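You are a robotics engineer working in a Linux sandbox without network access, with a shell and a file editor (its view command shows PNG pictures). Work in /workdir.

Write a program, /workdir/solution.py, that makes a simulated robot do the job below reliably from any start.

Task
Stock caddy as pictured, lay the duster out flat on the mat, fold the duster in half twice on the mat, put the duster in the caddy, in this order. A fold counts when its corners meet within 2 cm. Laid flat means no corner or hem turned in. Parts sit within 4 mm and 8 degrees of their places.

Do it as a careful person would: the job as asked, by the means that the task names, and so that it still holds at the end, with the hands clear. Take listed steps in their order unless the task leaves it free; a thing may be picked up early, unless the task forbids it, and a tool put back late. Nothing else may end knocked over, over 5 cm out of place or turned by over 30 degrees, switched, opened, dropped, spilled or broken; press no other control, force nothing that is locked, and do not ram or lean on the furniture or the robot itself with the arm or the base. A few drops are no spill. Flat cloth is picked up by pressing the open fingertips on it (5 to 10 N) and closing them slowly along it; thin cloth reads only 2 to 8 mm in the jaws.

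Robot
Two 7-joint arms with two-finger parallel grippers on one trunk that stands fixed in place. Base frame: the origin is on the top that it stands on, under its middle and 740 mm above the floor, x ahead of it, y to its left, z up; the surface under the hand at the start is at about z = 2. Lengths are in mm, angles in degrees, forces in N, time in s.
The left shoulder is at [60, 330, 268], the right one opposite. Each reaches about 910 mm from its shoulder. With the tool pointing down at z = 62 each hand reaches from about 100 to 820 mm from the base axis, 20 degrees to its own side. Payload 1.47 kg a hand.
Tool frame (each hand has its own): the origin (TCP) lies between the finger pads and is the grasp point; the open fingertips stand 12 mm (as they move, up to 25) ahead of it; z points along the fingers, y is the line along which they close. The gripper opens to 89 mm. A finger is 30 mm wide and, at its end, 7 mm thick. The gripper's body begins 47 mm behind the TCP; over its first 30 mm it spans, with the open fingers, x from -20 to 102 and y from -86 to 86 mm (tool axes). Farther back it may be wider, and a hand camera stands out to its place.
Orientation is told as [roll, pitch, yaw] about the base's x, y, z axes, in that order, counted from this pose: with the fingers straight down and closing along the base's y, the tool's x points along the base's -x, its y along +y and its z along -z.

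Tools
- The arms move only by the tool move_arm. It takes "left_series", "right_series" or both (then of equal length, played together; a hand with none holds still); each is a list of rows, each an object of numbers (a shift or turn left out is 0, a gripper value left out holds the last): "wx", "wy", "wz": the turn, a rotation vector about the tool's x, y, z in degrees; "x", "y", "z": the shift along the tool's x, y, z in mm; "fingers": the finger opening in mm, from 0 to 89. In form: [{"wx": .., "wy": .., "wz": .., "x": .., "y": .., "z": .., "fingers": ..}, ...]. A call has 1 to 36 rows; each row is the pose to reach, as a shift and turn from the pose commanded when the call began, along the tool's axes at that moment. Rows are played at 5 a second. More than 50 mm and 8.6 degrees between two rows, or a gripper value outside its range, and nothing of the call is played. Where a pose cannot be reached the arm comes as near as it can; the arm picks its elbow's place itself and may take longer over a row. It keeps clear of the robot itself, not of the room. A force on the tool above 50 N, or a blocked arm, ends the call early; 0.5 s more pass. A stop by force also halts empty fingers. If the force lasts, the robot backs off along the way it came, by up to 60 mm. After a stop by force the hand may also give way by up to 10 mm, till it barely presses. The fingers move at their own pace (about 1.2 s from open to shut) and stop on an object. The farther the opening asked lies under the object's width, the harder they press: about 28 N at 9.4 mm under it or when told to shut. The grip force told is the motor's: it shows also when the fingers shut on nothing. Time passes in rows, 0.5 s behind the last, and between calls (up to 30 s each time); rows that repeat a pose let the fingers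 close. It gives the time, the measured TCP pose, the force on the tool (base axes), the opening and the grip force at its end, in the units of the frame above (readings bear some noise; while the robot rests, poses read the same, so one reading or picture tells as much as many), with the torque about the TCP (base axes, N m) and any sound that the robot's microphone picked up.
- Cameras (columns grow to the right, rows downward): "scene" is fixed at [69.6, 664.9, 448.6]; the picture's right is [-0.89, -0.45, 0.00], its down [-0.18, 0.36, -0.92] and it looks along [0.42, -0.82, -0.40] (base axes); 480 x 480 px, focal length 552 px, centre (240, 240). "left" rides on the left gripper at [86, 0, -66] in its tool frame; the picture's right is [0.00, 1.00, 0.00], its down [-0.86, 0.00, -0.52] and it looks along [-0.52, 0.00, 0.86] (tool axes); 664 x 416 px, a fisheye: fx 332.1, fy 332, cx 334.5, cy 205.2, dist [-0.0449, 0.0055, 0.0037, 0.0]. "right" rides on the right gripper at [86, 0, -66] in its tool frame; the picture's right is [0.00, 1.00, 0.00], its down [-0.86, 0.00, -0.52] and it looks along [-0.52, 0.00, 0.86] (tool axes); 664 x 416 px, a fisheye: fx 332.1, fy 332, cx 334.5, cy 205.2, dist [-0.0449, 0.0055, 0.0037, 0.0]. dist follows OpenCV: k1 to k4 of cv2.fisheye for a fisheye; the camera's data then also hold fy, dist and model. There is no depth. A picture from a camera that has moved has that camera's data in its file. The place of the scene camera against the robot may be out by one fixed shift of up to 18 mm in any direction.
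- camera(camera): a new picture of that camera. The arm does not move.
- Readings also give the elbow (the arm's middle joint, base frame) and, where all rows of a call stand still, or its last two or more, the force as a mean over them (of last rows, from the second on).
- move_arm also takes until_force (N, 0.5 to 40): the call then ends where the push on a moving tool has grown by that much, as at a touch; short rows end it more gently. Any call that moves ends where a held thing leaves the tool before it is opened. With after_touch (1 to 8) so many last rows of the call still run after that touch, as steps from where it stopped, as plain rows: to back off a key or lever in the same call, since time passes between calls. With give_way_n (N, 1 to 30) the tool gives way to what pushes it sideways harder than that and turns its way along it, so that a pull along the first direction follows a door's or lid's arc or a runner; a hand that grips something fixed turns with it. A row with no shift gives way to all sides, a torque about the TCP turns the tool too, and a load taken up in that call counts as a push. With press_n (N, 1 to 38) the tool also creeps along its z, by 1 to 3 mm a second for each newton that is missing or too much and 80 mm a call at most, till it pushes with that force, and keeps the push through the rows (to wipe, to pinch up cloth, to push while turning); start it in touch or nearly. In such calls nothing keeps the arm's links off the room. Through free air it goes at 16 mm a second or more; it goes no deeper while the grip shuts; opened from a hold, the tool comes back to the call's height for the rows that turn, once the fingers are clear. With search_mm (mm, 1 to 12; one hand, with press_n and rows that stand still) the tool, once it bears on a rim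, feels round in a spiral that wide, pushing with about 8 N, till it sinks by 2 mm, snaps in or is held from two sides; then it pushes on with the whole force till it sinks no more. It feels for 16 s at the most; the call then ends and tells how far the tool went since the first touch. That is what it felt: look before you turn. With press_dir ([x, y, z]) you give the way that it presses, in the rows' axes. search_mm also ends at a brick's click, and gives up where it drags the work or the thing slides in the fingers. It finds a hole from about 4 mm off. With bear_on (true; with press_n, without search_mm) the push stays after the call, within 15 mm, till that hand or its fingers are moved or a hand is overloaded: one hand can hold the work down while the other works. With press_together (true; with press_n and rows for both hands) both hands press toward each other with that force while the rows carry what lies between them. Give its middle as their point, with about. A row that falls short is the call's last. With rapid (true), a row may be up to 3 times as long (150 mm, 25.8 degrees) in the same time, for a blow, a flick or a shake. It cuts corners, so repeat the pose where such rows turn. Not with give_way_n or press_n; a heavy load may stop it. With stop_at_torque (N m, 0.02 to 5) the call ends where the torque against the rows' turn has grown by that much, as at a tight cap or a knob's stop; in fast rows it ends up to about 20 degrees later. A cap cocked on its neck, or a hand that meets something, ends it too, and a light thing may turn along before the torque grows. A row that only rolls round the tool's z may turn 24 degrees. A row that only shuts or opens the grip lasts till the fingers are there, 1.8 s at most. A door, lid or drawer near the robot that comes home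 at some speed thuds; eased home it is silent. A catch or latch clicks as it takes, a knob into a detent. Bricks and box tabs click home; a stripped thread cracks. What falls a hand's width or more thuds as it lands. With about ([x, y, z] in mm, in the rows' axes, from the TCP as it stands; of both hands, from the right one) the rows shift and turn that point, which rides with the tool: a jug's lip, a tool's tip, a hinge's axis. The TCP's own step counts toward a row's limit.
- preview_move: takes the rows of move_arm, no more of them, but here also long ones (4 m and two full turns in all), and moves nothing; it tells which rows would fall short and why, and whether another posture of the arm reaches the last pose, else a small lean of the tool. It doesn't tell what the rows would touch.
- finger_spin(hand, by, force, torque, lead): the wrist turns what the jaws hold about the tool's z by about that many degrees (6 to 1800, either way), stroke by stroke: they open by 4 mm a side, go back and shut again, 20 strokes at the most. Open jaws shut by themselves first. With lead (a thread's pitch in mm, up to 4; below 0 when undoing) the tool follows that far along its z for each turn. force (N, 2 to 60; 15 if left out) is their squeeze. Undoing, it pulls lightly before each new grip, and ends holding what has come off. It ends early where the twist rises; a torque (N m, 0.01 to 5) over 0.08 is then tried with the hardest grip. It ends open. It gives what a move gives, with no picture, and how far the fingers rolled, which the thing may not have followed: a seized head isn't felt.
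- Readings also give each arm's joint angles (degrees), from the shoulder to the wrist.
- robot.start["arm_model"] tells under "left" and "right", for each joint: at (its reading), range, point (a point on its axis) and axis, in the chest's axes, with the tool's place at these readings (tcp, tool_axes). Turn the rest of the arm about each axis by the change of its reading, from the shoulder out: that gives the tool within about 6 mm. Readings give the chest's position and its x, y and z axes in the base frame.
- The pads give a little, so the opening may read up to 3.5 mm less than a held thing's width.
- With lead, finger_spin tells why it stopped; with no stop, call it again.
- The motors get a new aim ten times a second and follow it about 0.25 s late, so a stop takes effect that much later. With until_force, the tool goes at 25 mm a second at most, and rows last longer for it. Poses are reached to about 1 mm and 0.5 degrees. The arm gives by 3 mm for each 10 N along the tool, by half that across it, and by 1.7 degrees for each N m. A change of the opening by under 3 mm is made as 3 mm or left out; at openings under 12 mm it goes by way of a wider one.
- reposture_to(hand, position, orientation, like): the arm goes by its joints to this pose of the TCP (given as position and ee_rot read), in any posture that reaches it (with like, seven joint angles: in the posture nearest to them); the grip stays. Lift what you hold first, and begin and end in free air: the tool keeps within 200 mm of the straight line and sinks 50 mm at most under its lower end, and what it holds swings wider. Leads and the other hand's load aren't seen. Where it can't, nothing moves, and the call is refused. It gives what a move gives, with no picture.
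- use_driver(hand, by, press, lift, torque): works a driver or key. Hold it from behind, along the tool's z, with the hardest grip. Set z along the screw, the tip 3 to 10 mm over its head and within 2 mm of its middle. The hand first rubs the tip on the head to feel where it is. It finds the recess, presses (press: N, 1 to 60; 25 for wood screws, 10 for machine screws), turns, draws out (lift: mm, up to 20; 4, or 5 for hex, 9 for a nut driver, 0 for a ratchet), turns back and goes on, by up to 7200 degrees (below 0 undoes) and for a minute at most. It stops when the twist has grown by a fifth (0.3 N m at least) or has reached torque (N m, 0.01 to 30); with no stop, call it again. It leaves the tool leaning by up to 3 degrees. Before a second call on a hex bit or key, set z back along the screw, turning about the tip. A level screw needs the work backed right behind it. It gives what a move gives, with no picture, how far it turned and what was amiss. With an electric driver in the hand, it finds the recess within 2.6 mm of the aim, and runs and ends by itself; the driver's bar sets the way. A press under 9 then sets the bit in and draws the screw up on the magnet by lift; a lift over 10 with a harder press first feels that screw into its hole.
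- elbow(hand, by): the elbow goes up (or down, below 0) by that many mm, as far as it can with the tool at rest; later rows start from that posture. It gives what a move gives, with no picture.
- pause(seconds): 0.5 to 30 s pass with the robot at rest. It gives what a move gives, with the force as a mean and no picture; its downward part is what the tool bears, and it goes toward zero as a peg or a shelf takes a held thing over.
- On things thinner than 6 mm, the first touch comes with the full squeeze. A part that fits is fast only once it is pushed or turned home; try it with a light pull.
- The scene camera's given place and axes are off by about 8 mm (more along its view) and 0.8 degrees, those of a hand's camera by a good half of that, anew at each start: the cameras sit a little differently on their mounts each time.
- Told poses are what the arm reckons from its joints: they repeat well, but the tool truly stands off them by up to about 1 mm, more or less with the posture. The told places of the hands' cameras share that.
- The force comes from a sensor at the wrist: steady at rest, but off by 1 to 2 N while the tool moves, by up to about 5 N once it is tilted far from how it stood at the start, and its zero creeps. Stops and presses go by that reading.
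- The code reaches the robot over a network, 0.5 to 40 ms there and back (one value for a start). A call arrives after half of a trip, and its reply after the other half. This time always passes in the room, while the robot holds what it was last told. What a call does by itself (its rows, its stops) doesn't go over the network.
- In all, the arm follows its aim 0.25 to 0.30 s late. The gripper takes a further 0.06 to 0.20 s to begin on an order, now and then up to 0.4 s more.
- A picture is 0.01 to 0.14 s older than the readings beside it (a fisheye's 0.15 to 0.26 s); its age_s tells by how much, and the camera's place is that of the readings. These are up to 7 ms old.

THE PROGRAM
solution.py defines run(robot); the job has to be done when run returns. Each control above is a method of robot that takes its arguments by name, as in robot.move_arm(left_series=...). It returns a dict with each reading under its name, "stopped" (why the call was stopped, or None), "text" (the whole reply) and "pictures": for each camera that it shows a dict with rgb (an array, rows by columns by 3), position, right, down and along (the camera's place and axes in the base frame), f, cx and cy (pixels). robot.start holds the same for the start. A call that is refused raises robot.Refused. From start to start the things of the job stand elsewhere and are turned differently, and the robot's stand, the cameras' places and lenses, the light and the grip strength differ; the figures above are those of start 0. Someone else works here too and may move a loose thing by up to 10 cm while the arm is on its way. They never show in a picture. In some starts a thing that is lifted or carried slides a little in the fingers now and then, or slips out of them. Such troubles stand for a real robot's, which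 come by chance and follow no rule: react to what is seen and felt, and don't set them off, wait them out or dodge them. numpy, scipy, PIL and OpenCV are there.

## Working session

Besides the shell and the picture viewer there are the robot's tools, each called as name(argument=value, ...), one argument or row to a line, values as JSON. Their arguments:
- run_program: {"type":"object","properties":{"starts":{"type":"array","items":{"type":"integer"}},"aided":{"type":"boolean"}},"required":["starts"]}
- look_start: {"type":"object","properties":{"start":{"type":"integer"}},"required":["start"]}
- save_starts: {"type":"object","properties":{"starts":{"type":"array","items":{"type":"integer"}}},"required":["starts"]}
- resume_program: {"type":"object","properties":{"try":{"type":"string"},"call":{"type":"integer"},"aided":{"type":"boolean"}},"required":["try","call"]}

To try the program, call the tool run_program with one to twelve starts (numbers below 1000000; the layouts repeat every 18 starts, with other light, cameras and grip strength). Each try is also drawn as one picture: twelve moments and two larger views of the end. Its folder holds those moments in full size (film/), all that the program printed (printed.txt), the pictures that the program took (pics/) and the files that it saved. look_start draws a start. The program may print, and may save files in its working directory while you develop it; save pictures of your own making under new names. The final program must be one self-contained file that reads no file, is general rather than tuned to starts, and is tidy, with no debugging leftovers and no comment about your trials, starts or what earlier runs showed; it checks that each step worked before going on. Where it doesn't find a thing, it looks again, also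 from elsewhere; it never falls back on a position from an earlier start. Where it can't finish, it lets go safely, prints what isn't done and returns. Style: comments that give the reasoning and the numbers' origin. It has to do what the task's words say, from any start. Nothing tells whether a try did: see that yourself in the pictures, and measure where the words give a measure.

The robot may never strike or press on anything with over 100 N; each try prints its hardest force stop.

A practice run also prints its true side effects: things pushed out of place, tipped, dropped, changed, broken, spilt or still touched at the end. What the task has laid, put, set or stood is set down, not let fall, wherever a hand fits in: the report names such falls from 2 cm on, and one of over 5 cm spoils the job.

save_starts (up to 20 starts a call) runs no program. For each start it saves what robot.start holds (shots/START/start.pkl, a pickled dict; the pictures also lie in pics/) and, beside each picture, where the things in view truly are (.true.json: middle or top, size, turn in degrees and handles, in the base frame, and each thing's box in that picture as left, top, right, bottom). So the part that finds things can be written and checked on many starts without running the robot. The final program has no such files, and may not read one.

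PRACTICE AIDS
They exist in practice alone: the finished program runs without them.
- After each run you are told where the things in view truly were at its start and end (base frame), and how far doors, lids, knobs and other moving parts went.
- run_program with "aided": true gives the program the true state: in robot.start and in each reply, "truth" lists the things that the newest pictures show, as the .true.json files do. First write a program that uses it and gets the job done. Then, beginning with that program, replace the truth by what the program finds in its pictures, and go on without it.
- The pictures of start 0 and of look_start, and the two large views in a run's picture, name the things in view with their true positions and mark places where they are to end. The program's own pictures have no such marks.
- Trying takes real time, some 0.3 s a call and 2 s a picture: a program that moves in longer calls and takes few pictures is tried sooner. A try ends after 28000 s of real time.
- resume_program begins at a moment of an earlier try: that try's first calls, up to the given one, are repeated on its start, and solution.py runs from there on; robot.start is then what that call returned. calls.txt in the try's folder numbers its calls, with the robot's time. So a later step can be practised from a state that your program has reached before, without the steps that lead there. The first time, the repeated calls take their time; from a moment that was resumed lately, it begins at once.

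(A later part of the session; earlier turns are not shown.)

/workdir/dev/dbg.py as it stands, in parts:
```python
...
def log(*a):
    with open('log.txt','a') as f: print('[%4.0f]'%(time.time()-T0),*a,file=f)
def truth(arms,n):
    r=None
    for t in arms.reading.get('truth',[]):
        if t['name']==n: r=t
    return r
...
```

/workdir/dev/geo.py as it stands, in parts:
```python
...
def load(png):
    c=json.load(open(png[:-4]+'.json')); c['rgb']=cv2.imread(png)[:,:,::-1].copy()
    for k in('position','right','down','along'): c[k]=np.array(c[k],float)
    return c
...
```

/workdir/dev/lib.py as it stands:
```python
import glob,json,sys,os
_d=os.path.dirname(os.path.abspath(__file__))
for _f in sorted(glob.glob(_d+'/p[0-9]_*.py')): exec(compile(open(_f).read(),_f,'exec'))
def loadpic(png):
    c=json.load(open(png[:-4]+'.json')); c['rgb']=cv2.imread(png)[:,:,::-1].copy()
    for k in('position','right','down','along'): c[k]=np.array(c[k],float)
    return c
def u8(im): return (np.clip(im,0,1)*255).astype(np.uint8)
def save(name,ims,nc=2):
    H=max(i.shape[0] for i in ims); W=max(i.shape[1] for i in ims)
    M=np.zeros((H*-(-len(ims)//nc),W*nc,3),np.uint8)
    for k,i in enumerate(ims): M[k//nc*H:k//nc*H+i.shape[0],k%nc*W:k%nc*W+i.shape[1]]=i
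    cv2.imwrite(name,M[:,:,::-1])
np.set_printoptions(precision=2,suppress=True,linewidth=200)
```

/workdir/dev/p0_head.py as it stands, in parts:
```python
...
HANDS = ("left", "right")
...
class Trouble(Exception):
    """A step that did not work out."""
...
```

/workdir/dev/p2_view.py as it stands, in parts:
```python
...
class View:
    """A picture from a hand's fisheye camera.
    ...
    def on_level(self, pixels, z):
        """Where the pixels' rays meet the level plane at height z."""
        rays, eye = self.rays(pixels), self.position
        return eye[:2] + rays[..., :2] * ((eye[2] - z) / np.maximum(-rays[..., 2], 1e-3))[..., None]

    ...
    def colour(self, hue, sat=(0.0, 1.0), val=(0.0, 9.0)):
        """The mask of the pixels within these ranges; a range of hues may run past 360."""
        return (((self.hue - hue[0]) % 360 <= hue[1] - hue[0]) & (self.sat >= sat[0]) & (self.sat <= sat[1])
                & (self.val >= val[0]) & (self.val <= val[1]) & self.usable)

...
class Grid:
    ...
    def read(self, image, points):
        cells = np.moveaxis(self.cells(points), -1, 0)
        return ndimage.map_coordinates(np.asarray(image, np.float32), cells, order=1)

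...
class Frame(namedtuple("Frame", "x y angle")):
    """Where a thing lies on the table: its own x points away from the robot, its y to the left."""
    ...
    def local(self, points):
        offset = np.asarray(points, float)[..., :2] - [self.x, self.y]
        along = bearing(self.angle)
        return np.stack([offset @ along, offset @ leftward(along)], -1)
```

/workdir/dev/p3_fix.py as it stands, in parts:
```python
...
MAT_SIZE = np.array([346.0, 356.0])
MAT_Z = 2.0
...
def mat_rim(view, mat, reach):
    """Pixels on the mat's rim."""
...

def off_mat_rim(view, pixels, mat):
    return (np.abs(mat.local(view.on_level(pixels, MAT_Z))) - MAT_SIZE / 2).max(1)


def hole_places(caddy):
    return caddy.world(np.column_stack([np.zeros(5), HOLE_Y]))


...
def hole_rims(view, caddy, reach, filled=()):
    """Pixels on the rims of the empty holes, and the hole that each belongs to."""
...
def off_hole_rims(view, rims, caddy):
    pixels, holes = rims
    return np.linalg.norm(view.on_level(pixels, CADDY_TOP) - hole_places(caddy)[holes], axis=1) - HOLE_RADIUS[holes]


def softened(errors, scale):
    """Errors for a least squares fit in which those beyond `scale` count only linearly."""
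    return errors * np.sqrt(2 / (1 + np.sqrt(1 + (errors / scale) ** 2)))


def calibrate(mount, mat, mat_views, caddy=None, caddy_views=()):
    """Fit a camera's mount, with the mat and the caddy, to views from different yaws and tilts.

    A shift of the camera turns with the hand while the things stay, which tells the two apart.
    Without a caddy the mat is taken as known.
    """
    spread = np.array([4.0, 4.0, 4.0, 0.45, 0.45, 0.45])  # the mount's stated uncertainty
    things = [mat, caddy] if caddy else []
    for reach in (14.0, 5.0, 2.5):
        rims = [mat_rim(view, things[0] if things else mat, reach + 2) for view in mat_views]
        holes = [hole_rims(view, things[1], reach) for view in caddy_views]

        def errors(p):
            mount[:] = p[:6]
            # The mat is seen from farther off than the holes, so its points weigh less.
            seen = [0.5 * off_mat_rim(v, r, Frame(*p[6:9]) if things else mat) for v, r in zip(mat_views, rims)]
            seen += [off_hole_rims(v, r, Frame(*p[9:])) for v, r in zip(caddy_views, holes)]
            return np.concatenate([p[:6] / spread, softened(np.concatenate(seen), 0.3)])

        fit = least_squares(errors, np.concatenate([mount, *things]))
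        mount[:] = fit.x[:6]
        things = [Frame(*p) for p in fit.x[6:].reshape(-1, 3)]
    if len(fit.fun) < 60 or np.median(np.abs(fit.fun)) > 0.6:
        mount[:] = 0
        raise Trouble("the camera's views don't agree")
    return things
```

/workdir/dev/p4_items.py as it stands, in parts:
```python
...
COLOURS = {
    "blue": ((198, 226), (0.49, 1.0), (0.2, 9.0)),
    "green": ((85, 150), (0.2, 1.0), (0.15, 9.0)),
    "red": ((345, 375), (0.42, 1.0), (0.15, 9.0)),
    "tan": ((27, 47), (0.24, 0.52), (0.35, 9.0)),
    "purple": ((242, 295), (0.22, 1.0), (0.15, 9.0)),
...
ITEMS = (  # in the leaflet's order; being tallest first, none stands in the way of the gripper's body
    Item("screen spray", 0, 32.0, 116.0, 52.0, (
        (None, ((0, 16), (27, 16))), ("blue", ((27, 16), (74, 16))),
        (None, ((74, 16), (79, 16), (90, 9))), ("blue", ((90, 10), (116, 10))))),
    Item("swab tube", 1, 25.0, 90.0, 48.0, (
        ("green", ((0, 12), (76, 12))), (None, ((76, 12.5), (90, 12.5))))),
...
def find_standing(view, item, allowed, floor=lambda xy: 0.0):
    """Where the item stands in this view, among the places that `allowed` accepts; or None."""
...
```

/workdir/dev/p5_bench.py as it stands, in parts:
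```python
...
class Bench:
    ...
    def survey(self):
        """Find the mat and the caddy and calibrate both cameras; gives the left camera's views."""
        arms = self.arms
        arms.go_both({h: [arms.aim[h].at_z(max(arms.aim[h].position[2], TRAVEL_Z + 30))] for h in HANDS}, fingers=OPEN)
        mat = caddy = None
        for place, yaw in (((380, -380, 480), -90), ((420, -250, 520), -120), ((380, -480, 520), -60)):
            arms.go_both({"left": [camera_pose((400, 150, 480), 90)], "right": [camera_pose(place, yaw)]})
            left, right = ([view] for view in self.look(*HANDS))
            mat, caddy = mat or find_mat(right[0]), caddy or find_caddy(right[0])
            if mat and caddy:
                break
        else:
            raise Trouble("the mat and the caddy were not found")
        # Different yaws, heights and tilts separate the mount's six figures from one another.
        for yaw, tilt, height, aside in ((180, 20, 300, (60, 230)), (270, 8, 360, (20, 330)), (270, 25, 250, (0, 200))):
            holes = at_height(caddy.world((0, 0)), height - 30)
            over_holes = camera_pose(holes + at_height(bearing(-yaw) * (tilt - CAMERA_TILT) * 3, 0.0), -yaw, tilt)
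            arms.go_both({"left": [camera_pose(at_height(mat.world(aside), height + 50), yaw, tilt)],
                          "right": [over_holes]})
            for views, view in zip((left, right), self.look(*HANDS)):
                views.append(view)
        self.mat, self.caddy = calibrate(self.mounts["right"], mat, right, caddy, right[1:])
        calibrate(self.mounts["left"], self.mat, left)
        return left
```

View /workdir/v/a.png

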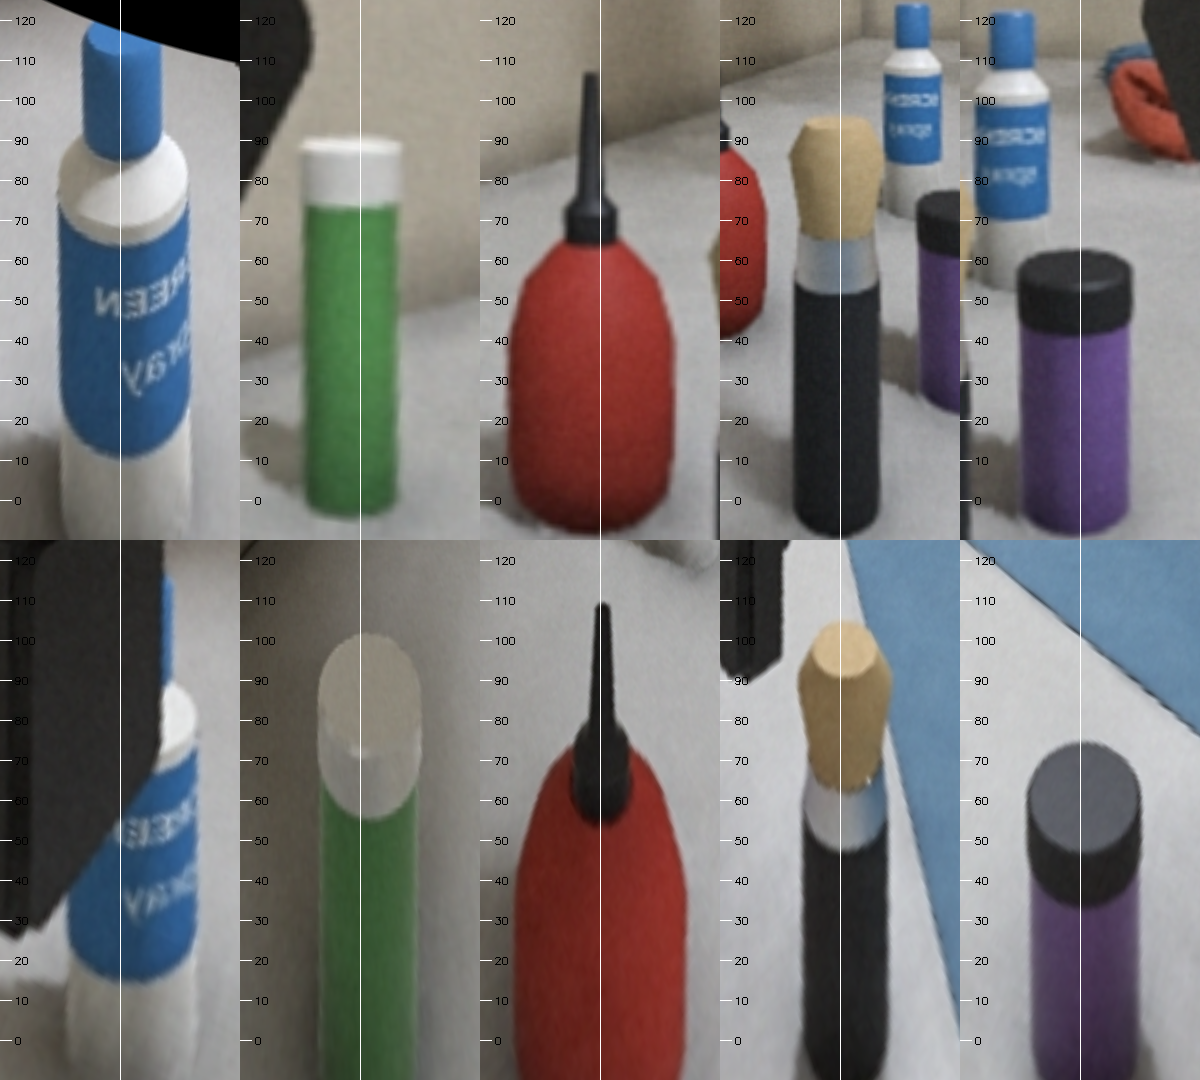

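```bash
cd /workdir; cat > dev/t4.py <<'EOF'
from lib import *
for run,tm in (('008_start0',(347,-150)),('008_start4',(347,-250))):
  for h in HANDS:
    fs=sorted(glob.glob(f'runs/{run}/pics/*_{h}.png'))[1:6 if run[-1]=='0' else 5]
    m=np.zeros(6); V=[View(loadpic(f),m) for f in fs]
    mat=Frame(*tm,0); size=MAT_SIZE.copy(); caddy=Frame(414,tm[1]-325,0)
    for reach in (14,5,3):
        MAT_SIZE[:]=size
        rims=[mat_rim(v,mat,reach) for v in V]; hs=[hole_rims(v,caddy,reach) for v in V[-3:]] if h=='right' else []
        def err(p):
            m[:]=p[:6]; MAT_SIZE[:]=p[9:11]
            return np.concatenate([p[:6]/[4,4,4,.45,.45,.45],softened(np.concatenate([.5*off_mat_rim(v,r,Frame(*p[6:9])) for v,r in zip(V,rims)]+[off_hole_rims(v,r,Frame(*p[11:])) for v,r in zip(V[-3:],hs)]),.3)])
        f=least_squares(err,[*m,*mat,*size,*caddy]); err(f.x); mat=Frame(*f.x[6:9]); size=f.x[9:11].copy(); caddy=Frame(*f.x[11:])
    print(run,h,f.x,np.median(abs(f.fun)))
    for v,px in zip(V,rims):
        P=Frame(*tm,0).local(v.on_level(px,2)); k=(np.abs(P)/MAT_SIZE).argmax(1); o=''
        for ax in(0,1):
            for sg in(1,-1):
                q=P[(k==ax)&(P[:,ax]*sg>0),ax]; o+=f' {np.median(q):7.1f}±{q.std():.1f}({len(q):2d})' if len(q) else '        -       '
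        print(o)
    MAT_SIZE[:]=346,356
EOF
python3 dev/t4.py
```

```text
008_start0 left [   3.72   -1.67    0.71   -0.23    0.33    0.04  346.85 -148.62    0.08  346.92  357.98  414.   -475.      0.  ] 0.08660780548633777
   173.3±0.3(20)  -173.7±0.1(21)   180.4±0.3(28)        -       
   173.3±0.3(20)  -173.6±0.1(21)   180.3±0.3(28)        -       
   173.3±0.2(30)  -173.8±0.3(16)   180.3±0.3(28)  -177.7±0.6(30)
   173.2±0.3(30)  -173.9±0.1( 9)   180.7±0.3(27)  -177.4±0.6(26)
   172.3±0.0( 3)  -173.4±0.2( 4)   180.2±0.2(30)        -       
008_start0 right [   7.42    3.1     3.7    -0.59   -0.42    0.16  346.57 -151.88    0.02  347.67  358.14  413.38 -475.34    0.05] 0.16051094694504942
   173.7±0.3(25)  -173.8±0.2(27)        -         -180.4±0.4(30)
   173.3±0.3(30)  -174.7±0.1(20)   177.2±0.2(30)  -180.4±0.2(30)
   172.8±0.2(23)  -174.8±0.2( 3)   177.0±1.1(12)  -181.6±0.0(16)
   173.6±0.2(29)  -175.4±0.0( 1)        -         -181.1±0.3(24)
        -               -               -         -181.7±0.2(15)
008_start4 left [  -1.31    3.02    3.05   -0.27    0.03    0.03  345.75 -249.68   -0.04  350.16  360.66  414.   -575.      0.  ] 0.10911664160893236
   173.9±0.2(10)  -176.1±0.1(12)   180.8±0.2(29)        -       
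   173.9±0.1(30)  -176.5±0.1(16)   180.4±0.2(29)  -180.1±0.4(30)
   173.7±0.2(30)  -176.3±0.3(10)   181.0±0.2(29)  -179.9±0.3(30)
   174.7±0.1( 4)  -176.3±0.1( 4)   180.3±0.2(29)        -       
008_start4 right [  -2.41    2.77   -2.48   -0.52    0.26   -0.32  346.5  -250.7    -0.05  348.88  359.74  413.69 -575.2    -0.01] 0.1841362773898987
   173.5±0.3(30)  -175.0±0.4(30)   179.4±0.2(28)  -179.0±0.3(30)
   173.8±0.1(25)  -174.8±0.2( 3)   177.3±0.7(11)  -181.1±0.1(16)
   174.5±0.2(29)  -174.9±0.0( 1)        -         -180.7±0.2(30)
        -               -               -         -181.4±0.1(16)
```

```bash
cd /workdir; python3 - <<'EOF'
s=open('dev/p3_fix.py').read()
a=s.index('def off_mat_rim'); b=s.index('def hole_places')
s=s[:a]+'''def off_mat_rim(view, pixels, mat):
    """How far outside the mat the pixels' rays pass; a side that faces the camera ends at its foot."""
    return np.min([(np.abs(mat.local(view.on_level(pixels, z))) - MAT_SIZE / 2).max(1) for z in (0, MAT_Z)], axis=0)


'''+s[b:]
a=s.index('def calibrate')
s=s[:a]+'''def calibrate(mount, mat, mat_views, caddy, caddy_views=()):
    """Fit a camera's mount, with the mat and the caddy, to views from different yaws and tilts.

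    A shift of the camera turns with the hand while the things stay, which tells the two apart.
    The last parameter is how far blur and shade move the mat's rim outward.
    """
    spread = np.array([4.0, 4.0, 4.0, 0.45, 0.45, 0.45])  # the mount's stated uncertainty
    for reach in (14.0, 5.0, 2.5):
        rims = [mat_rim(view, mat, reach + 2) for view in mat_views]
        holes = [hole_rims(view, caddy, reach) for view in caddy_views]

        def errors(p):
            mount[:] = p[:6]
            # The mat is seen from farther off than the holes, so its points weigh less.
            seen = [0.5 * (off_mat_rim(v, r, Frame(*p[6:9])) - p[12]) for v, r in zip(mat_views, rims)]
            seen += [off_hole_rims(v, r, Frame(*p[9:12])) for v, r in zip(caddy_views, holes)]
            return np.concatenate([p[:6] / spread, [p[12] / 0.3], softened(np.concatenate(seen), 0.3)])

        fit = least_squares(errors, [*mount, *mat, *caddy, 0.0])
        mount[:] = fit.x[:6]
        mat, caddy = Frame(*fit.x[6:9]), Frame(*fit.x[9:12])
    log('calib',fit.x,len(fit.fun),np.median(np.abs(fit.fun)))  #DBG
    if len(fit.fun) < 60 or np.median(np.abs(fit.fun)) > 0.6:
        raise Trouble("a camera's views don't agree")
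    return mat, caddy


'''
open('dev/p3_fix.py','w').write(s)
s=open('dev/p5_bench.py').read()
s=s.replace('calibrate(self.mounts["left"], self.mat, left)','calibrate(self.mounts["left"], self.mat, left, self.caddy)')
s=s.replace('(((380, -380, 480), -90), ((420, -250, 520), -120), ((380, -480, 520), -60))','(((380, -310, 520), -90), ((380, -400, 500), -100), ((420, -220, 520), -120))')
open('dev/p5_bench.py','w').write(s)
EOF
echo "def log(*a): print(*a)" >> dev/lib.py
cat > dev/t4.py <<'EOF'
from lib import *
for run,tm in (('008_start0',(347,-150)),('008_start4',(347,-250))):
  T={t['name']:t for t in json.load(open(f'runs/006_start{run[-1]}/truth.json'))}
  for h in HANDS:
    fs=sorted(glob.glob(f'runs/{run}/pics/*_{h}.png')); n=6 if run[-1]=='0' else 5
    m=np.zeros(6); V=[View(loadpic(f),m) for f in fs[1:n]]
    calibrate(m,Frame(*tm,0),V,Frame(414,tm[1]-325,0),V[-3:] if h=='right' else [])
    if h=='left':
      for f in fs[n:n+2]+fs[-1:]:
        v=View(loadpic(f),m);o=''
        for it in ITEMS:
            r=find_standing(v,it,lambda p:True)
            o+=f' | {r.foot[:2]-T[it.name]["centre"][:2]} {r.score:.2f}' if r and r.score>.3 else ' | None'
        print(f[-14:],o)
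        if run[-1]=='0' and f==fs[n+1]:
            im=u8(v.rgb); im2=im.copy(); im2[v.colour(*COLOURS['blue'])]=(255,0,0); save('v/a.png',[im[60:340,200:460],im2[60:340,200:460]]); print(np.median(v.sat[200:215,325:345]),np.median(v.hue[200:215,325:345]))
EOF
python3 dev/t4.py
```

```text
calib [   4.2    -1.46    1.71   -0.18    0.27    0.17  346.42 -148.02   -0.06 1148.19 -475.      0.      0.05] 378 0.0847011320045387
s/029_left.png  | [-0.09 -1.78] 0.52 | [-2.   -0.08] 0.89 | None | [0.84 1.94] 0.87 | [-0.22  1.05] 0.71
s/033_left.png  | [-0.39 -1.99] 0.39 | [-2.49 -0.17] 0.89 | None | [-0.9   0.64] 0.82 | [-0.19  0.81] 0.71
0.5126488 208.90564
s/084_left.png  | None | [-0.14 -1.14] 0.79 | [ 3.74 -5.24] 0.54 | [-0.66  0.54] 0.88 | None
calib [   7.41    3.21    3.9    -0.55   -0.43    0.15  346.67 -151.63    0.05  413.4  -475.37    0.06    0.6 ] 863 0.15348831282401917
calib [  -1.41    2.65    7.12   -0.23    0.08   -0.05  346.58 -247.42    0.07  401.52 -575.     -0.      0.16] 299 0.09046787354038184
s/025_left.png  | [-1.27 -1.49] 0.59 | [ 0.2  -0.92] 0.85 | None | [-1.15  0.41] 0.67 | None
s/029_left.png  | [-0.79 -1.07] 0.56 | [ 0.59 -0.87] 0.85 | None | [-1.09  0.31] 0.66 | None
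s/088_left.png  | None | [-0.66  0.1 ] 0.77 | [ 0.17 -0.94] 0.74 | None | None
calib [  -2.71    2.66   -2.19   -0.54    0.32   -0.35  346.75 -250.53   -0.05  413.73 -575.2     0.03    0.85] 785 0.18840549039100474
```

```bash
cd /workdir; ls dev runs; wc -l dev/p*.py; cat dev/p0_head.py dev/p1_motion.py
```

```text
dev:
base0.py
dbg.py
e1.py
e2.py
e3.py
e4.py
e5.py
e6.py
geo.py
lib.py
mk.sh
mont.py
p0_head.py
p1_motion.py
p2_view.py
p3_fix.py
p4_items.py
p5_bench.py
p6_stock.py
t1.py
t2.py
t3.py
t4.py

runs:
002_start1
003_start0
004_start0
005_start0
005_start1
005_start9
006_start0
006_start1
006_start12
006_start2
006_start3
006_start4
006_start8
006_start9
007_start0
008_start0
008_start4
   58 dev/p0_head.py
  182 dev/p1_motion.py
  159 dev/p2_view.py
  132 dev/p3_fix.py
  121 dev/p4_items.py
   91 dev/p5_bench.py
  200 dev/p6_stock.py
  943 total
"""Stock the cleaning caddy, lay the duster flat, fold it twice and put it in the caddy.

Lengths are in mm, angles in degrees, forces in N, all in the base frame.
"""
from collections import namedtuple

import cv2
import numpy as np
from scipy import ndimage
from scipy.optimize import least_squares, minimize
from scipy.spatial.transform import Rotation

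HANDS = ("left", "right")
UP = np.array([0.0, 0.0, 1.0])


class Trouble(Exception):
    """A step that did not work out."""


def unit(v):
    v = np.asarray(v, float)
    return v / (np.linalg.norm(v, axis=-1, keepdims=True) + 1e-12)


def dist(a, b):
    return float(np.linalg.norm(np.subtract(a, b)))


def heading(v):
    return float(np.degrees(np.arctan2(v[1], v[0])))


def bearing(angle):
    """The level unit vector with that heading."""
    return np.array([np.cos(np.radians(angle)), np.sin(np.radians(angle))])


def leftward(v):
    """A level vector turned by a quarter turn to the left."""
    v = np.asarray(v, float)
    return np.stack([-v[..., 1], v[..., 0]], -1)


def wrap(angle, about=0.0, period=360.0):
    return about + (angle - about + period / 2) % period - period / 2


def at_height(xy, z):
    xy = np.asarray(xy, float)[..., :2]
    return np.concatenate([xy, np.broadcast_to(z, xy.shape[:-1])[..., None]], -1)


def turn(vector):
    """The rotation matrix of a rotation vector in degrees."""
    return Rotation.from_rotvec(np.asarray(vector, float), degrees=True).as_matrix()


# ---------------------------------------------------------------------------------------------
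# Poses and motion
# ---------------------------------------------------------------------------------------------

TOOL_DOWN = np.diag([-1.0, 1.0, -1.0])    # the tool's axes at roll = pitch = yaw = 0
CAMERA_AT = np.array([86.0, 0.0, -66.0])  # a hand camera in its tool frame
CAMERA_TILT = 31.0                        # it looks this far across the tool's z
ROW_TURN = 8.0                            # a row may turn 8.6 degrees
WRIST_RANGE = 165.0                       # the last joint ends at 175 degrees
OPEN = 89.0


class Pose(namedtuple("Pose", "position yaw lean")):
    """A tool pose: fingers down, turned by yaw, then leant by a level rotation vector."""

    def __new__(cls, position, yaw, lean=(0.0, 0.0)):
        return super().__new__(cls, np.array(position, float), float(yaw), np.array(lean, float))

    @property
    def axes(self):
        return turn([*self.lean, 0.0]) @ turn([0.0, 0.0, self.yaw]) @ TOOL_DOWN

    @classmethod
    def from_axes(cls, position, axes):
        pivot = np.cross(-UP, axes[:, 2])
        angle = np.degrees(np.arctan2(np.linalg.norm(pivot), -axes[2, 2]))
        lean = angle * unit(pivot)
        return cls(position, heading(-(turn(-lean) @ axes)[:, 0]), lean[:2])

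    def moved(self, shift):
        return Pose(self.position + shift, self.yaw, self.lean)

    def at(self, position):
        return Pose(position, self.yaw, self.lean)

    def at_z(self, z):
        return self.at(at_height(self.position, z))

    def toward(self, other, share):
        return Pose(*(a + share * (b - a) for a, b in zip(self, other)))


def lean_toward(direction, angle):
    """The lean that makes the fingers point that far toward a level direction."""
    return -angle * leftward(unit(np.asarray(direction)[:2]))


def camera_pose(camera, yaw, tilt=CAMERA_TILT):
    """The tool pose that puts its camera at a point; with the full tilt it looks straight down."""
    pose = Pose(camera, yaw, lean_toward(bearing(yaw), -tilt))
    return pose.moved(-pose.axes @ CAMERA_AT)


def tip_reach(opening):
    """How far the fingertips stand ahead of the TCP: 12 when open, 25 when shut, along an arc."""
    return float(np.interp(opening, [0, 20, 40, 60, 75, 89], [25.0, 24.5, 23.0, 20.0, 16.5, 12.0]))


class Arms:
    """Both arms, driven by absolute poses; keeps the newest readings."""

    def __init__(self, robot):
        self.robot = robot
        self.reading = dict(robot.start)
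        self.stopped = None
        self.base = {h: np.array(robot.start["arm_model"][h]["point"][0][:2]) for h in HANDS}
        self.aim = {h: self.pose(h) for h in HANDS}  # the pose last commanded, which rows count from

    def call(self, control, **arguments):
        try:
            reply = getattr(self.robot, control)(**arguments)
        except self.robot.Refused as why:
            raise Trouble(f"{control} was refused: {why}") from None
        self.reading.update(reply)
        self.stopped = reply["stopped"]
        return reply

    def opening(self, hand):
        return self.reading[hand + "_opening"]

    def force(self, hand):
        return np.array(self.reading[hand + "_force"])

    def radius(self, hand, point):
        return dist(point[:2], self.base[hand])

    def mid_yaw(self, hand, point):
        """The yaw that has the last joint in mid-range: the camera faces away from the arm's base."""
        return heading(point[:2] - self.base[hand]) + (180.0 if hand == "left" else -180.0)

    def wrist(self, hand, point, yaw):
        """About how far from its middle the last joint stands at such a pose."""
        return abs(wrap(yaw - self.mid_yaw(hand, np.asarray(point))))

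    def pose(self, hand):
        """The measured pose. Its yaw counts whole turns, so that no move winds past the wrist's stop."""
        axes = Rotation.from_euler("xyz", self.reading[hand + "_ee_rot"], degrees=True).as_matrix()
        pose = Pose.from_axes(self.reading[hand + "_position"], axes @ TOOL_DOWN)
        joint = self.reading[hand + "_joint angles"][6] * (1 if hand == "left" else -1)
        return Pose(pose.position, wrap(pose.yaw, self.mid_yaw(hand, pose.position) + joint), pose.lean)

    def unwound(self, hand, pose):
        return Pose(pose.position, wrap(pose.yaw, self.mid_yaw(hand, pose.position)), pose.lean)

    def rows(self, hand, poses, fingers=None):
        now = self.aim[hand]
        back = now.axes.T
        rows = []
        for pose in poses:
            shift = back @ (pose.position - now.position)
            twist = Rotation.from_matrix(back @ pose.axes).as_rotvec(degrees=True)
            row = dict(zip(("x", "y", "z", "wx", "wy", "wz"), map(float, (*shift, *twist))))
            rows.append(row if fingers is None else dict(row, fingers=float(fingers)))
        return rows

    def follow(self, paths, step=45.0, fingers=None, **options):
        """Move through way poses, {hand: [pose, ...]}, `step` mm a row; two hands keep in step."""
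        tracks = {h: [self.aim[h]] for h in paths}
        for goals in zip(*paths.values()):
            legs = {h: (tracks[h][-1], self.unwound(h, goal)) for h, goal in zip(paths, goals)}
            count = int(np.ceil(max(max(
                dist(a.position, b.position) / step,
                np.hypot(b.yaw - a.yaw, dist(a.lean, b.lean) * 1.1) / ROW_TURN, 0.01)
                for a, b in legs.values())))
            for h, (a, b) in legs.items():
                tracks[h] += [a.toward(b, k / count) for k in range(1, count + 1)]
        tracks = {h: track[1:] for h, track in tracks.items()}
        while True:
            # A call has 36 rows at most, and its turn must stay under half a revolution.
            count = min(36, *(len(track) for track in tracks.values()))
            while any(abs(track[count - 1].yaw - track[0].yaw) > 150 for track in tracks.values()):
                count -= 1
            series = {h + "_series": self.rows(h, track[:count], fingers) for h, track in tracks.items()}
            self.call("move_arm", **series, **options)
            ends = {h: track[count - 1] for h, track in tracks.items()}
            tracks = {h: track[count:] for h, track in tracks.items()}
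            self.track_aims(ends)
            if self.stopped or any(self.missed(h, end) for h, end in ends.items()):
                return False
            if not any(tracks.values()):
                return True

    def track_aims(self, goals):
        """The arm ends up to 1 mm beside its aim, at random; so trust the goal, unless it gave up on it."""
        for hand, goal in goals.items():
            now = self.pose(hand)
            goal = Pose(goal.position, wrap(goal.yaw, now.yaw), goal.lean)
            off = self.stopped or dist(now.position, goal.position) > 4 or self.missed(hand, goal)
            self.aim[hand] = goal.toward(now, 1.0 if off else 0.2)

    def missed(self, hand, goal):
        now = self.pose(hand)
        twist = np.degrees(Rotation.from_matrix(now.axes.T @ goal.axes).magnitude())
        return dist(now.position, goal.position) > 8 or twist > 4

    def go(self, hand, *poses, **options):
        self.go_both({hand: poses}, **options)

    def go_both(self, paths, **options):
        if not self.follow(paths, **options):
            raise Trouble(f"{' and '.join(paths)} hand did not arrive: {self.stopped or 'out of reach'}")

    def can_reach(self, hand, *poses):
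        """Ask the robot whether the way through these poses is open to the arm."""
        track = [self.aim[hand]]
        for pose in poses:
            a, b = track[-1], self.unwound(hand, pose)
            count = int(abs(b.yaw - a.yaw) // 60) + 1
            track += [a.toward(b, k / count) for k in range(1, count + 1)]
        reply = self.robot.preview_move(**{hand + "_series": self.rows(hand, track[1:])})
        return "fall short" not in reply["text"]

    def set_fingers(self, hands, opening, **options):
        self.call("move_arm", **{h + "_series": [{"fingers": float(opening)}] for h in hands}, **options)

    def press(self, hands, rows, force, **options):
        """Play rows while the tools press along their z; they end where the pressing took them."""
        reply = self.call("move_arm", **{h + "_series": rows for h in hands}, press_n=force, **options)
        self.aim.update({h: self.pose(h) for h in hands})
        return reply
```

```bash
cd /workdir; cat dev/p2_view.py dev/p3_fix.py
```

```text
# ---------------------------------------------------------------------------------------------
# Pictures
# ---------------------------------------------------------------------------------------------

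class View:
    """A picture from a hand's fisheye camera.

    `mount` is how that camera sits off its told place: a shift and a turn in its own axes.
    The array is shared by all views of the hand, so a calibration corrects earlier views too.
    """

    def __init__(self, picture, mount, opening=OPEN):
        self.data = picture
        self.mount = mount
        self.told_axes = Rotation.from_matrix(
            np.column_stack([picture[k] for k in ("right", "down", "along")])).as_matrix()
        self.rgb = self.balanced(picture["rgb"])
        self.hue, self.sat, self.val = cv2.split(
            cv2.cvtColor(cv2.GaussianBlur(self.rgb, (0, 0), 0.8), cv2.COLOR_RGB2HSV))
        self.usable = self.usable_pixels(opening)

    @staticmethod
    def balanced(rgb):
        """Take out cast and exposure: the table, the largest pale area, becomes a grey of 0.7."""
        rgb = rgb.astype(np.float32)
        sample = cv2.blur(rgb, (5, 5))[::4, ::4].reshape(-1, 3)
        sample = sample[sample.max(1) > 0.55 * np.percentile(sample.max(1), 95)]
        spread = np.ptp(sample, axis=1) / sample.max(1)
        pale = sample[spread <= max(0.22, np.percentile(spread, 5))]
        spread = np.ptp(pale, axis=1) / pale.max(1)
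        return rgb * (0.7 / np.median(pale[spread <= np.percentile(spread, 60)], axis=0)).astype(np.float32)

    def usable_pixels(self, opening):
        """All but the dark rim of the lens and the hand's own fingers."""
        rows, columns = self.val.shape
        v, u = np.mgrid[:rows, :columns]
        usable = (np.hypot(u - self.data["cx"], v - self.data["cy"]) < 1.02 * self.data["f"]).astype(np.uint8)
        to_camera = turn([0.0, CAMERA_TILT, 0.0]).T @ turn([0.0, 0.0, 90.0])
        for side in (-1, 1):
            # The finger, and behind it its linkage, as boxes 3 mm larger than life.
            tip = tip_reach(opening)
            for out, front, back in ((13, tip + 3, tip - 45), (45, tip - 32, -60)):
                box = np.array([[x, side * (opening / 2 + y), z] for x in (-18, 0, 18)
                                for y in (-4, out) for z in (front, back)])
                outline = self.pixels((box - CAMERA_AT) @ to_camera - self.mount[:3])
                cv2.fillConvexPoly(usable, cv2.convexHull(outline.astype(np.int32)), 0)
        usable[-12:] = 0
        return usable > 0

    @property
    def axes(self):
        return self.told_axes @ turn(self.mount[3:])

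    @property
    def position(self):
        return self.data["position"] + self.told_axes @ self.mount[:3]

    def bend(self, angle):
        """OpenCV's fisheye model: the picture's radius, in focal lengths, for a ray's angle."""
        return angle * np.polyval([*self.data["dist"][::-1], 1.0], angle ** 2)

    def pixels(self, local):
        side = np.hypot(local[..., 0], local[..., 1]) + 1e-9
        scale = self.bend(np.minimum(np.arctan2(side, local[..., 2]), 1.5)) / side
        return (local[..., :2] * scale[..., None] * [self.data["f"], self.data["fy"]]
                + [self.data["cx"], self.data["cy"]])

    def project(self, points):
        return self.pixels((np.asarray(points, float) - self.position) @ self.axes)

    def rays(self, pixels):
        flat = (np.asarray(pixels, float) - [self.data["cx"], self.data["cy"]]) / [self.data["f"], self.data["fy"]]
        angles = np.linspace(0, 1.5, 600)
        angle = np.interp(np.linalg.norm(flat, axis=-1), self.bend(angles), angles)[..., None]
        return np.concatenate([unit(flat) * np.sin(angle), np.cos(angle)], -1) @ self.axes.T

    def on_level(self, pixels, z):
        """Where the pixels' rays meet the level plane at height z."""
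        rays, eye = self.rays(pixels), self.position
        return eye[:2] + rays[..., :2] * ((eye[2] - z) / np.maximum(-rays[..., 2], 1e-3))[..., None]

    def sample(self, image, points):
        """The image's values at points in space; 0 outside it."""
        pixels = self.project(points).astype(np.float32)
        grid = pixels.reshape(-1, pixels.shape[-2], 2)
        values = cv2.remap(np.asarray(image, np.float32), grid, None, cv2.INTER_LINEAR)
        return values.reshape(pixels.shape[:-1] + np.shape(image)[2:])

    def sees(self, points):
        return self.sample(self.usable, points) > 0.99

    def colour(self, hue, sat=(0.0, 1.0), val=(0.0, 9.0)):
        """The mask of the pixels within these ranges; a range of hues may run past 360."""
        return (((self.hue - hue[0]) % 360 <= hue[1] - hue[0]) & (self.sat >= sat[0]) & (self.sat <= sat[1])
                & (self.val >= val[0]) & (self.val <= val[1]) & self.usable)

    def edges(self, image, points, outward, reach):
        """Where `image` rises most steeply within `reach` of each point, going outward.

        Gives those places, and the rise over two pixels there (0 where it can't be seen).
        """
        pixel = dist(self.position, points.mean(0)) / self.data["f"]
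        steps = np.arange(-reach - 2 * pixel, reach + 2.1 * pixel, pixel / 2)
        lines = points[:, None] + steps[:, None] * outward[:, None]
        slope = 4 * ndimage.gaussian_filter1d(self.sample(image, lines), 2.0, axis=1, order=1, mode="nearest")
        best = 3 + slope[:, 3:-3].argmax(1)
        before, peak, after = (slope[np.arange(len(best)), best + k] for k in (-1, 0, 1))
        fine = np.clip(0.5 * (before - after) / np.minimum(before - 2 * peak + after, -1e-9), -1, 1)
        found = points + (steps[best] + fine * pixel / 2)[:, None] * outward
        return found, np.where(self.sees(lines).all(1) & (peak >= before) & (peak >= after), peak, 0.0)


class Grid:
    """A map of a level rectangle: rows run along x, columns along y."""

    def __init__(self, low, high, cell):
        self.low, self.cell = np.array(low, float), cell
        self.points = np.stack(np.meshgrid(*(np.arange(a, b, cell) for a, b in zip(low, high)), indexing="ij"), -1)

    def draw(self, view, image, z):
        return view.sample(image, at_height(self.points, z))

    def place(self, cells):
        return self.low + self.cell * np.asarray(cells, float)

    def cells(self, points):
        return (np.asarray(points, float)[..., :2] - self.low) / self.cell

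    def read(self, image, points):
        cells = np.moveaxis(self.cells(points), -1, 0)
        return ndimage.map_coordinates(np.asarray(image, np.float32), cells, order=1)

    def outline(self, mask):
        """The outline of the mask's largest patch, as points."""
        contours = cv2.findContours(mask.astype(np.uint8), cv2.RETR_EXTERNAL, cv2.CHAIN_APPROX_NONE)[0]
        return self.place(max(contours, key=cv2.contourArea)[:, 0, ::-1])


def patches(mask, least):
    """The mask's connected patches of at least so many cells, largest first."""
    labels, count = ndimage.label(mask)
    sizes = np.bincount(labels.ravel(), minlength=count + 1)[1:]
    return [labels == k + 1 for k in np.argsort(-sizes) if sizes[k] >= least]


class Frame(namedtuple("Frame", "x y angle")):
    """Where a thing lies on the table: its own x points away from the robot, its y to the left."""

    def world(self, local):
        local = np.asarray(local, float)
        along = bearing(self.angle)
        return np.array([self.x, self.y]) + local[..., :1] * along + local[..., 1:2] * leftward(along)

    def local(self, points):
        offset = np.asarray(points, float)[..., :2] - [self.x, self.y]
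        along = bearing(self.angle)
        return np.stack([offset @ along, offset @ leftward(along)], -1)


# ---------------------------------------------------------------------------------------------
# The mat, the caddy and the cameras' mounts
# ---------------------------------------------------------------------------------------------

TABLE = Grid((-100, -900), (900, 700), 3.0)
MAT_SIZE = np.array([346.0, 356.0])
MAT_Z = 2.0
# The caddy, about the middle of its row of holes. Its dimensions were measured in pictures.
CADDY_TOP = 30.0
CADDY_FLOOR = 4.0
HOLE_Y = np.array([90.0, 46.0, -3.0, -50.5, -91.0])
HOLE_RADIUS = np.array([16.75, 12.75, 21.75, 11.75, 14.75])
TRAY_MIDDLE = np.array([-126.0, 0.0])


def mat_mask(view):
    return view.colour((190, 230), sat=(0.22, 0.75), val=(0.2, 1.1))


def caddy_mask(view):
    return view.colour((150, 195), sat=(0.18, 1.0), val=(0.03, 0.7))


def find_mat(view):
    """The mat as the large blue patch of the right size, or None."""
    for patch in patches(TABLE.draw(view, mat_mask(view), MAT_Z) > 0.5, 0.6 * MAT_SIZE.prod() / TABLE.cell ** 2):
        patch = ndimage.binary_opening(patch, iterations=4)
        centre, size, angle = cv2.minAreaRect(TABLE.outline(patch).astype(np.float32))
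        if np.abs(np.array(size) - MAT_SIZE.mean()).max() < 30:
            return Frame(*centre, wrap(angle, period=90))
    return None


def mat_rim(view, mat, reach):
    """Pixels on the mat's rim."""
    spread = np.linspace(-0.45, 0.45, 30)[:, None]
    sides = [np.array(s, float) for s in ((1, 0), (0, 1), (-1, 0), (0, -1))]
    local = np.vstack([(side / 2 + spread * leftward(side)) * MAT_SIZE for side in sides])
    outward = at_height(Frame(0, 0, mat.angle).world(np.repeat(sides, len(spread), 0)), 0.0)
    found, rise = view.edges(view.rgb[..., 0], at_height(mat.world(local), MAT_Z), outward, reach)
    blue = mat_mask(view)
    clean = (view.sample(blue, found - 6 * outward) > 0.9) & (view.sample(view.sat, found + 6 * outward) < 0.2)
    return view.project(found[(rise > 0.04) & clean])


def off_mat_rim(view, pixels, mat):
    """How far outside the mat the pixels' rays pass; a side that faces the camera ends at its foot."""
    return np.min([(np.abs(mat.local(view.on_level(pixels, z))) - MAT_SIZE / 2).max(1) for z in (0, MAT_Z)], axis=0)


def hole_places(caddy):
    return caddy.world(np.column_stack([np.zeros(5), HOLE_Y]))


def find_caddy(view, filled=()):
    """The caddy by its pattern of dark holes in a green top, or None. Filled holes are left out."""
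    green = ndimage.binary_closing(TABLE.draw(view, caddy_mask(view), CADDY_TOP) > 0.5, iterations=2)
    bright = np.log(np.maximum(view.rgb[..., 1], 0.02))
    ring = np.array([bearing(a) for a in range(0, 360, 30)])
    best_score, best = 0.0, None
    for patch in patches(green, 15000 / TABLE.cell ** 2)[:3]:
        outline = TABLE.outline(patch)
        grid = Grid(outline.min(0) - 20, outline.max(0) + 20, 2.0)
        if max(grid.points.shape) > 300:
            continue
        level = grid.draw(view, bright, CADDY_TOP)
        known = grid.draw(view, caddy_mask(view) | (view.usable & (view.val < 0.15)), CADDY_TOP) > 0.5
        darker = []  # per hole: how much darker it is just inside such a rim than just outside
        for radius in HOLE_RADIUS:
            inner, outer = (grid.points + ring[:, None, None] * (radius + k) for k in (-3, 3))
            step = np.clip(grid.read(level, outer) - grid.read(level, inner), -0.5, 0.5)
            darker.append((step * grid.read(known, outer) * grid.read(known, inner)).mean(0))
        side = cv2.minAreaRect(outline.astype(np.float32))[2]
        for angle in (side + quarter + fine for quarter in range(0, 360, 90) for fine in range(-6, 7, 2)):
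            score = np.mean([grid.read(darker[k], grid.points + HOLE_Y[k] * leftward(bearing(angle)))
                             for k in range(5) if k not in filled], axis=0)
            cell = np.unravel_index(score.argmax(), score.shape)
            if score[cell] > best_score:
                best_score, best = score[cell], Frame(*grid.place(cell), wrap(angle))
    return best if best_score > 0.25 else None


def hole_rims(view, caddy, reach, filled=()):
    """Pixels on the rims of the empty holes, and the hole that each belongs to."""
    ring = np.array([[*bearing(a), 0.0] for a in range(0, 360, 10)])
    pixels, holes = [], []
    for k, middle in enumerate(at_height(hole_places(caddy), CADDY_TOP)):
        if k not in filled:
            found, rise = view.edges(view.rgb[..., 1], middle + HOLE_RADIUS[k] * ring, ring, reach)
            clean = (rise > 0.02) & (view.sample(caddy_mask(view), found + 2.5 * ring) > 0.9)
            pixels.append(view.project(found)[clean])
            holes += [k] * clean.sum()
    return np.vstack(pixels), np.array(holes, int)


def off_hole_rims(view, rims, caddy):
    pixels, holes = rims
    return np.linalg.norm(view.on_level(pixels, CADDY_TOP) - hole_places(caddy)[holes], axis=1) - HOLE_RADIUS[holes]


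def softened(errors, scale):
    """Errors for a least squares fit in which those beyond `scale` count only linearly."""
    return errors * np.sqrt(2 / (1 + np.sqrt(1 + (errors / scale) ** 2)))


def calibrate(mount, mat, mat_views, caddy, caddy_views=()):
    """Fit a camera's mount, with the mat and the caddy, to views from different yaws and tilts.

    A shift of the camera turns with the hand while the things stay, which tells the two apart.
    The last parameter is how far blur and shade move the mat's rim outward.
    """
    spread = np.array([4.0, 4.0, 4.0, 0.45, 0.45, 0.45])  # the mount's stated uncertainty
    for reach in (14.0, 5.0, 2.5):
        rims = [mat_rim(view, mat, reach + 2) for view in mat_views]
        holes = [hole_rims(view, caddy, reach) for view in caddy_views]

        def errors(p):
            mount[:] = p[:6]
            # The mat is seen from farther off than the holes, so its points weigh less.
            seen = [0.5 * (off_mat_rim(v, r, Frame(*p[6:9])) - p[12]) for v, r in zip(mat_views, rims)]
            seen += [off_hole_rims(v, r, Frame(*p[9:12])) for v, r in zip(caddy_views, holes)]
            return np.concatenate([p[:6] / spread, [p[12] / 0.3], softened(np.concatenate(seen), 0.3)])

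        fit = least_squares(errors, [*mount, *mat, *caddy, 0.0])
        mount[:] = fit.x[:6]
        mat, caddy = Frame(*fit.x[6:9]), Frame(*fit.x[9:12])
    log('calib',fit.x,len(fit.fun),np.median(np.abs(fit.fun)))  #DBG
    if len(fit.fun) < 60 or np.median(np.abs(fit.fun)) > 0.6:
        raise Trouble("a camera's views don't agree")
    return mat, caddy
```

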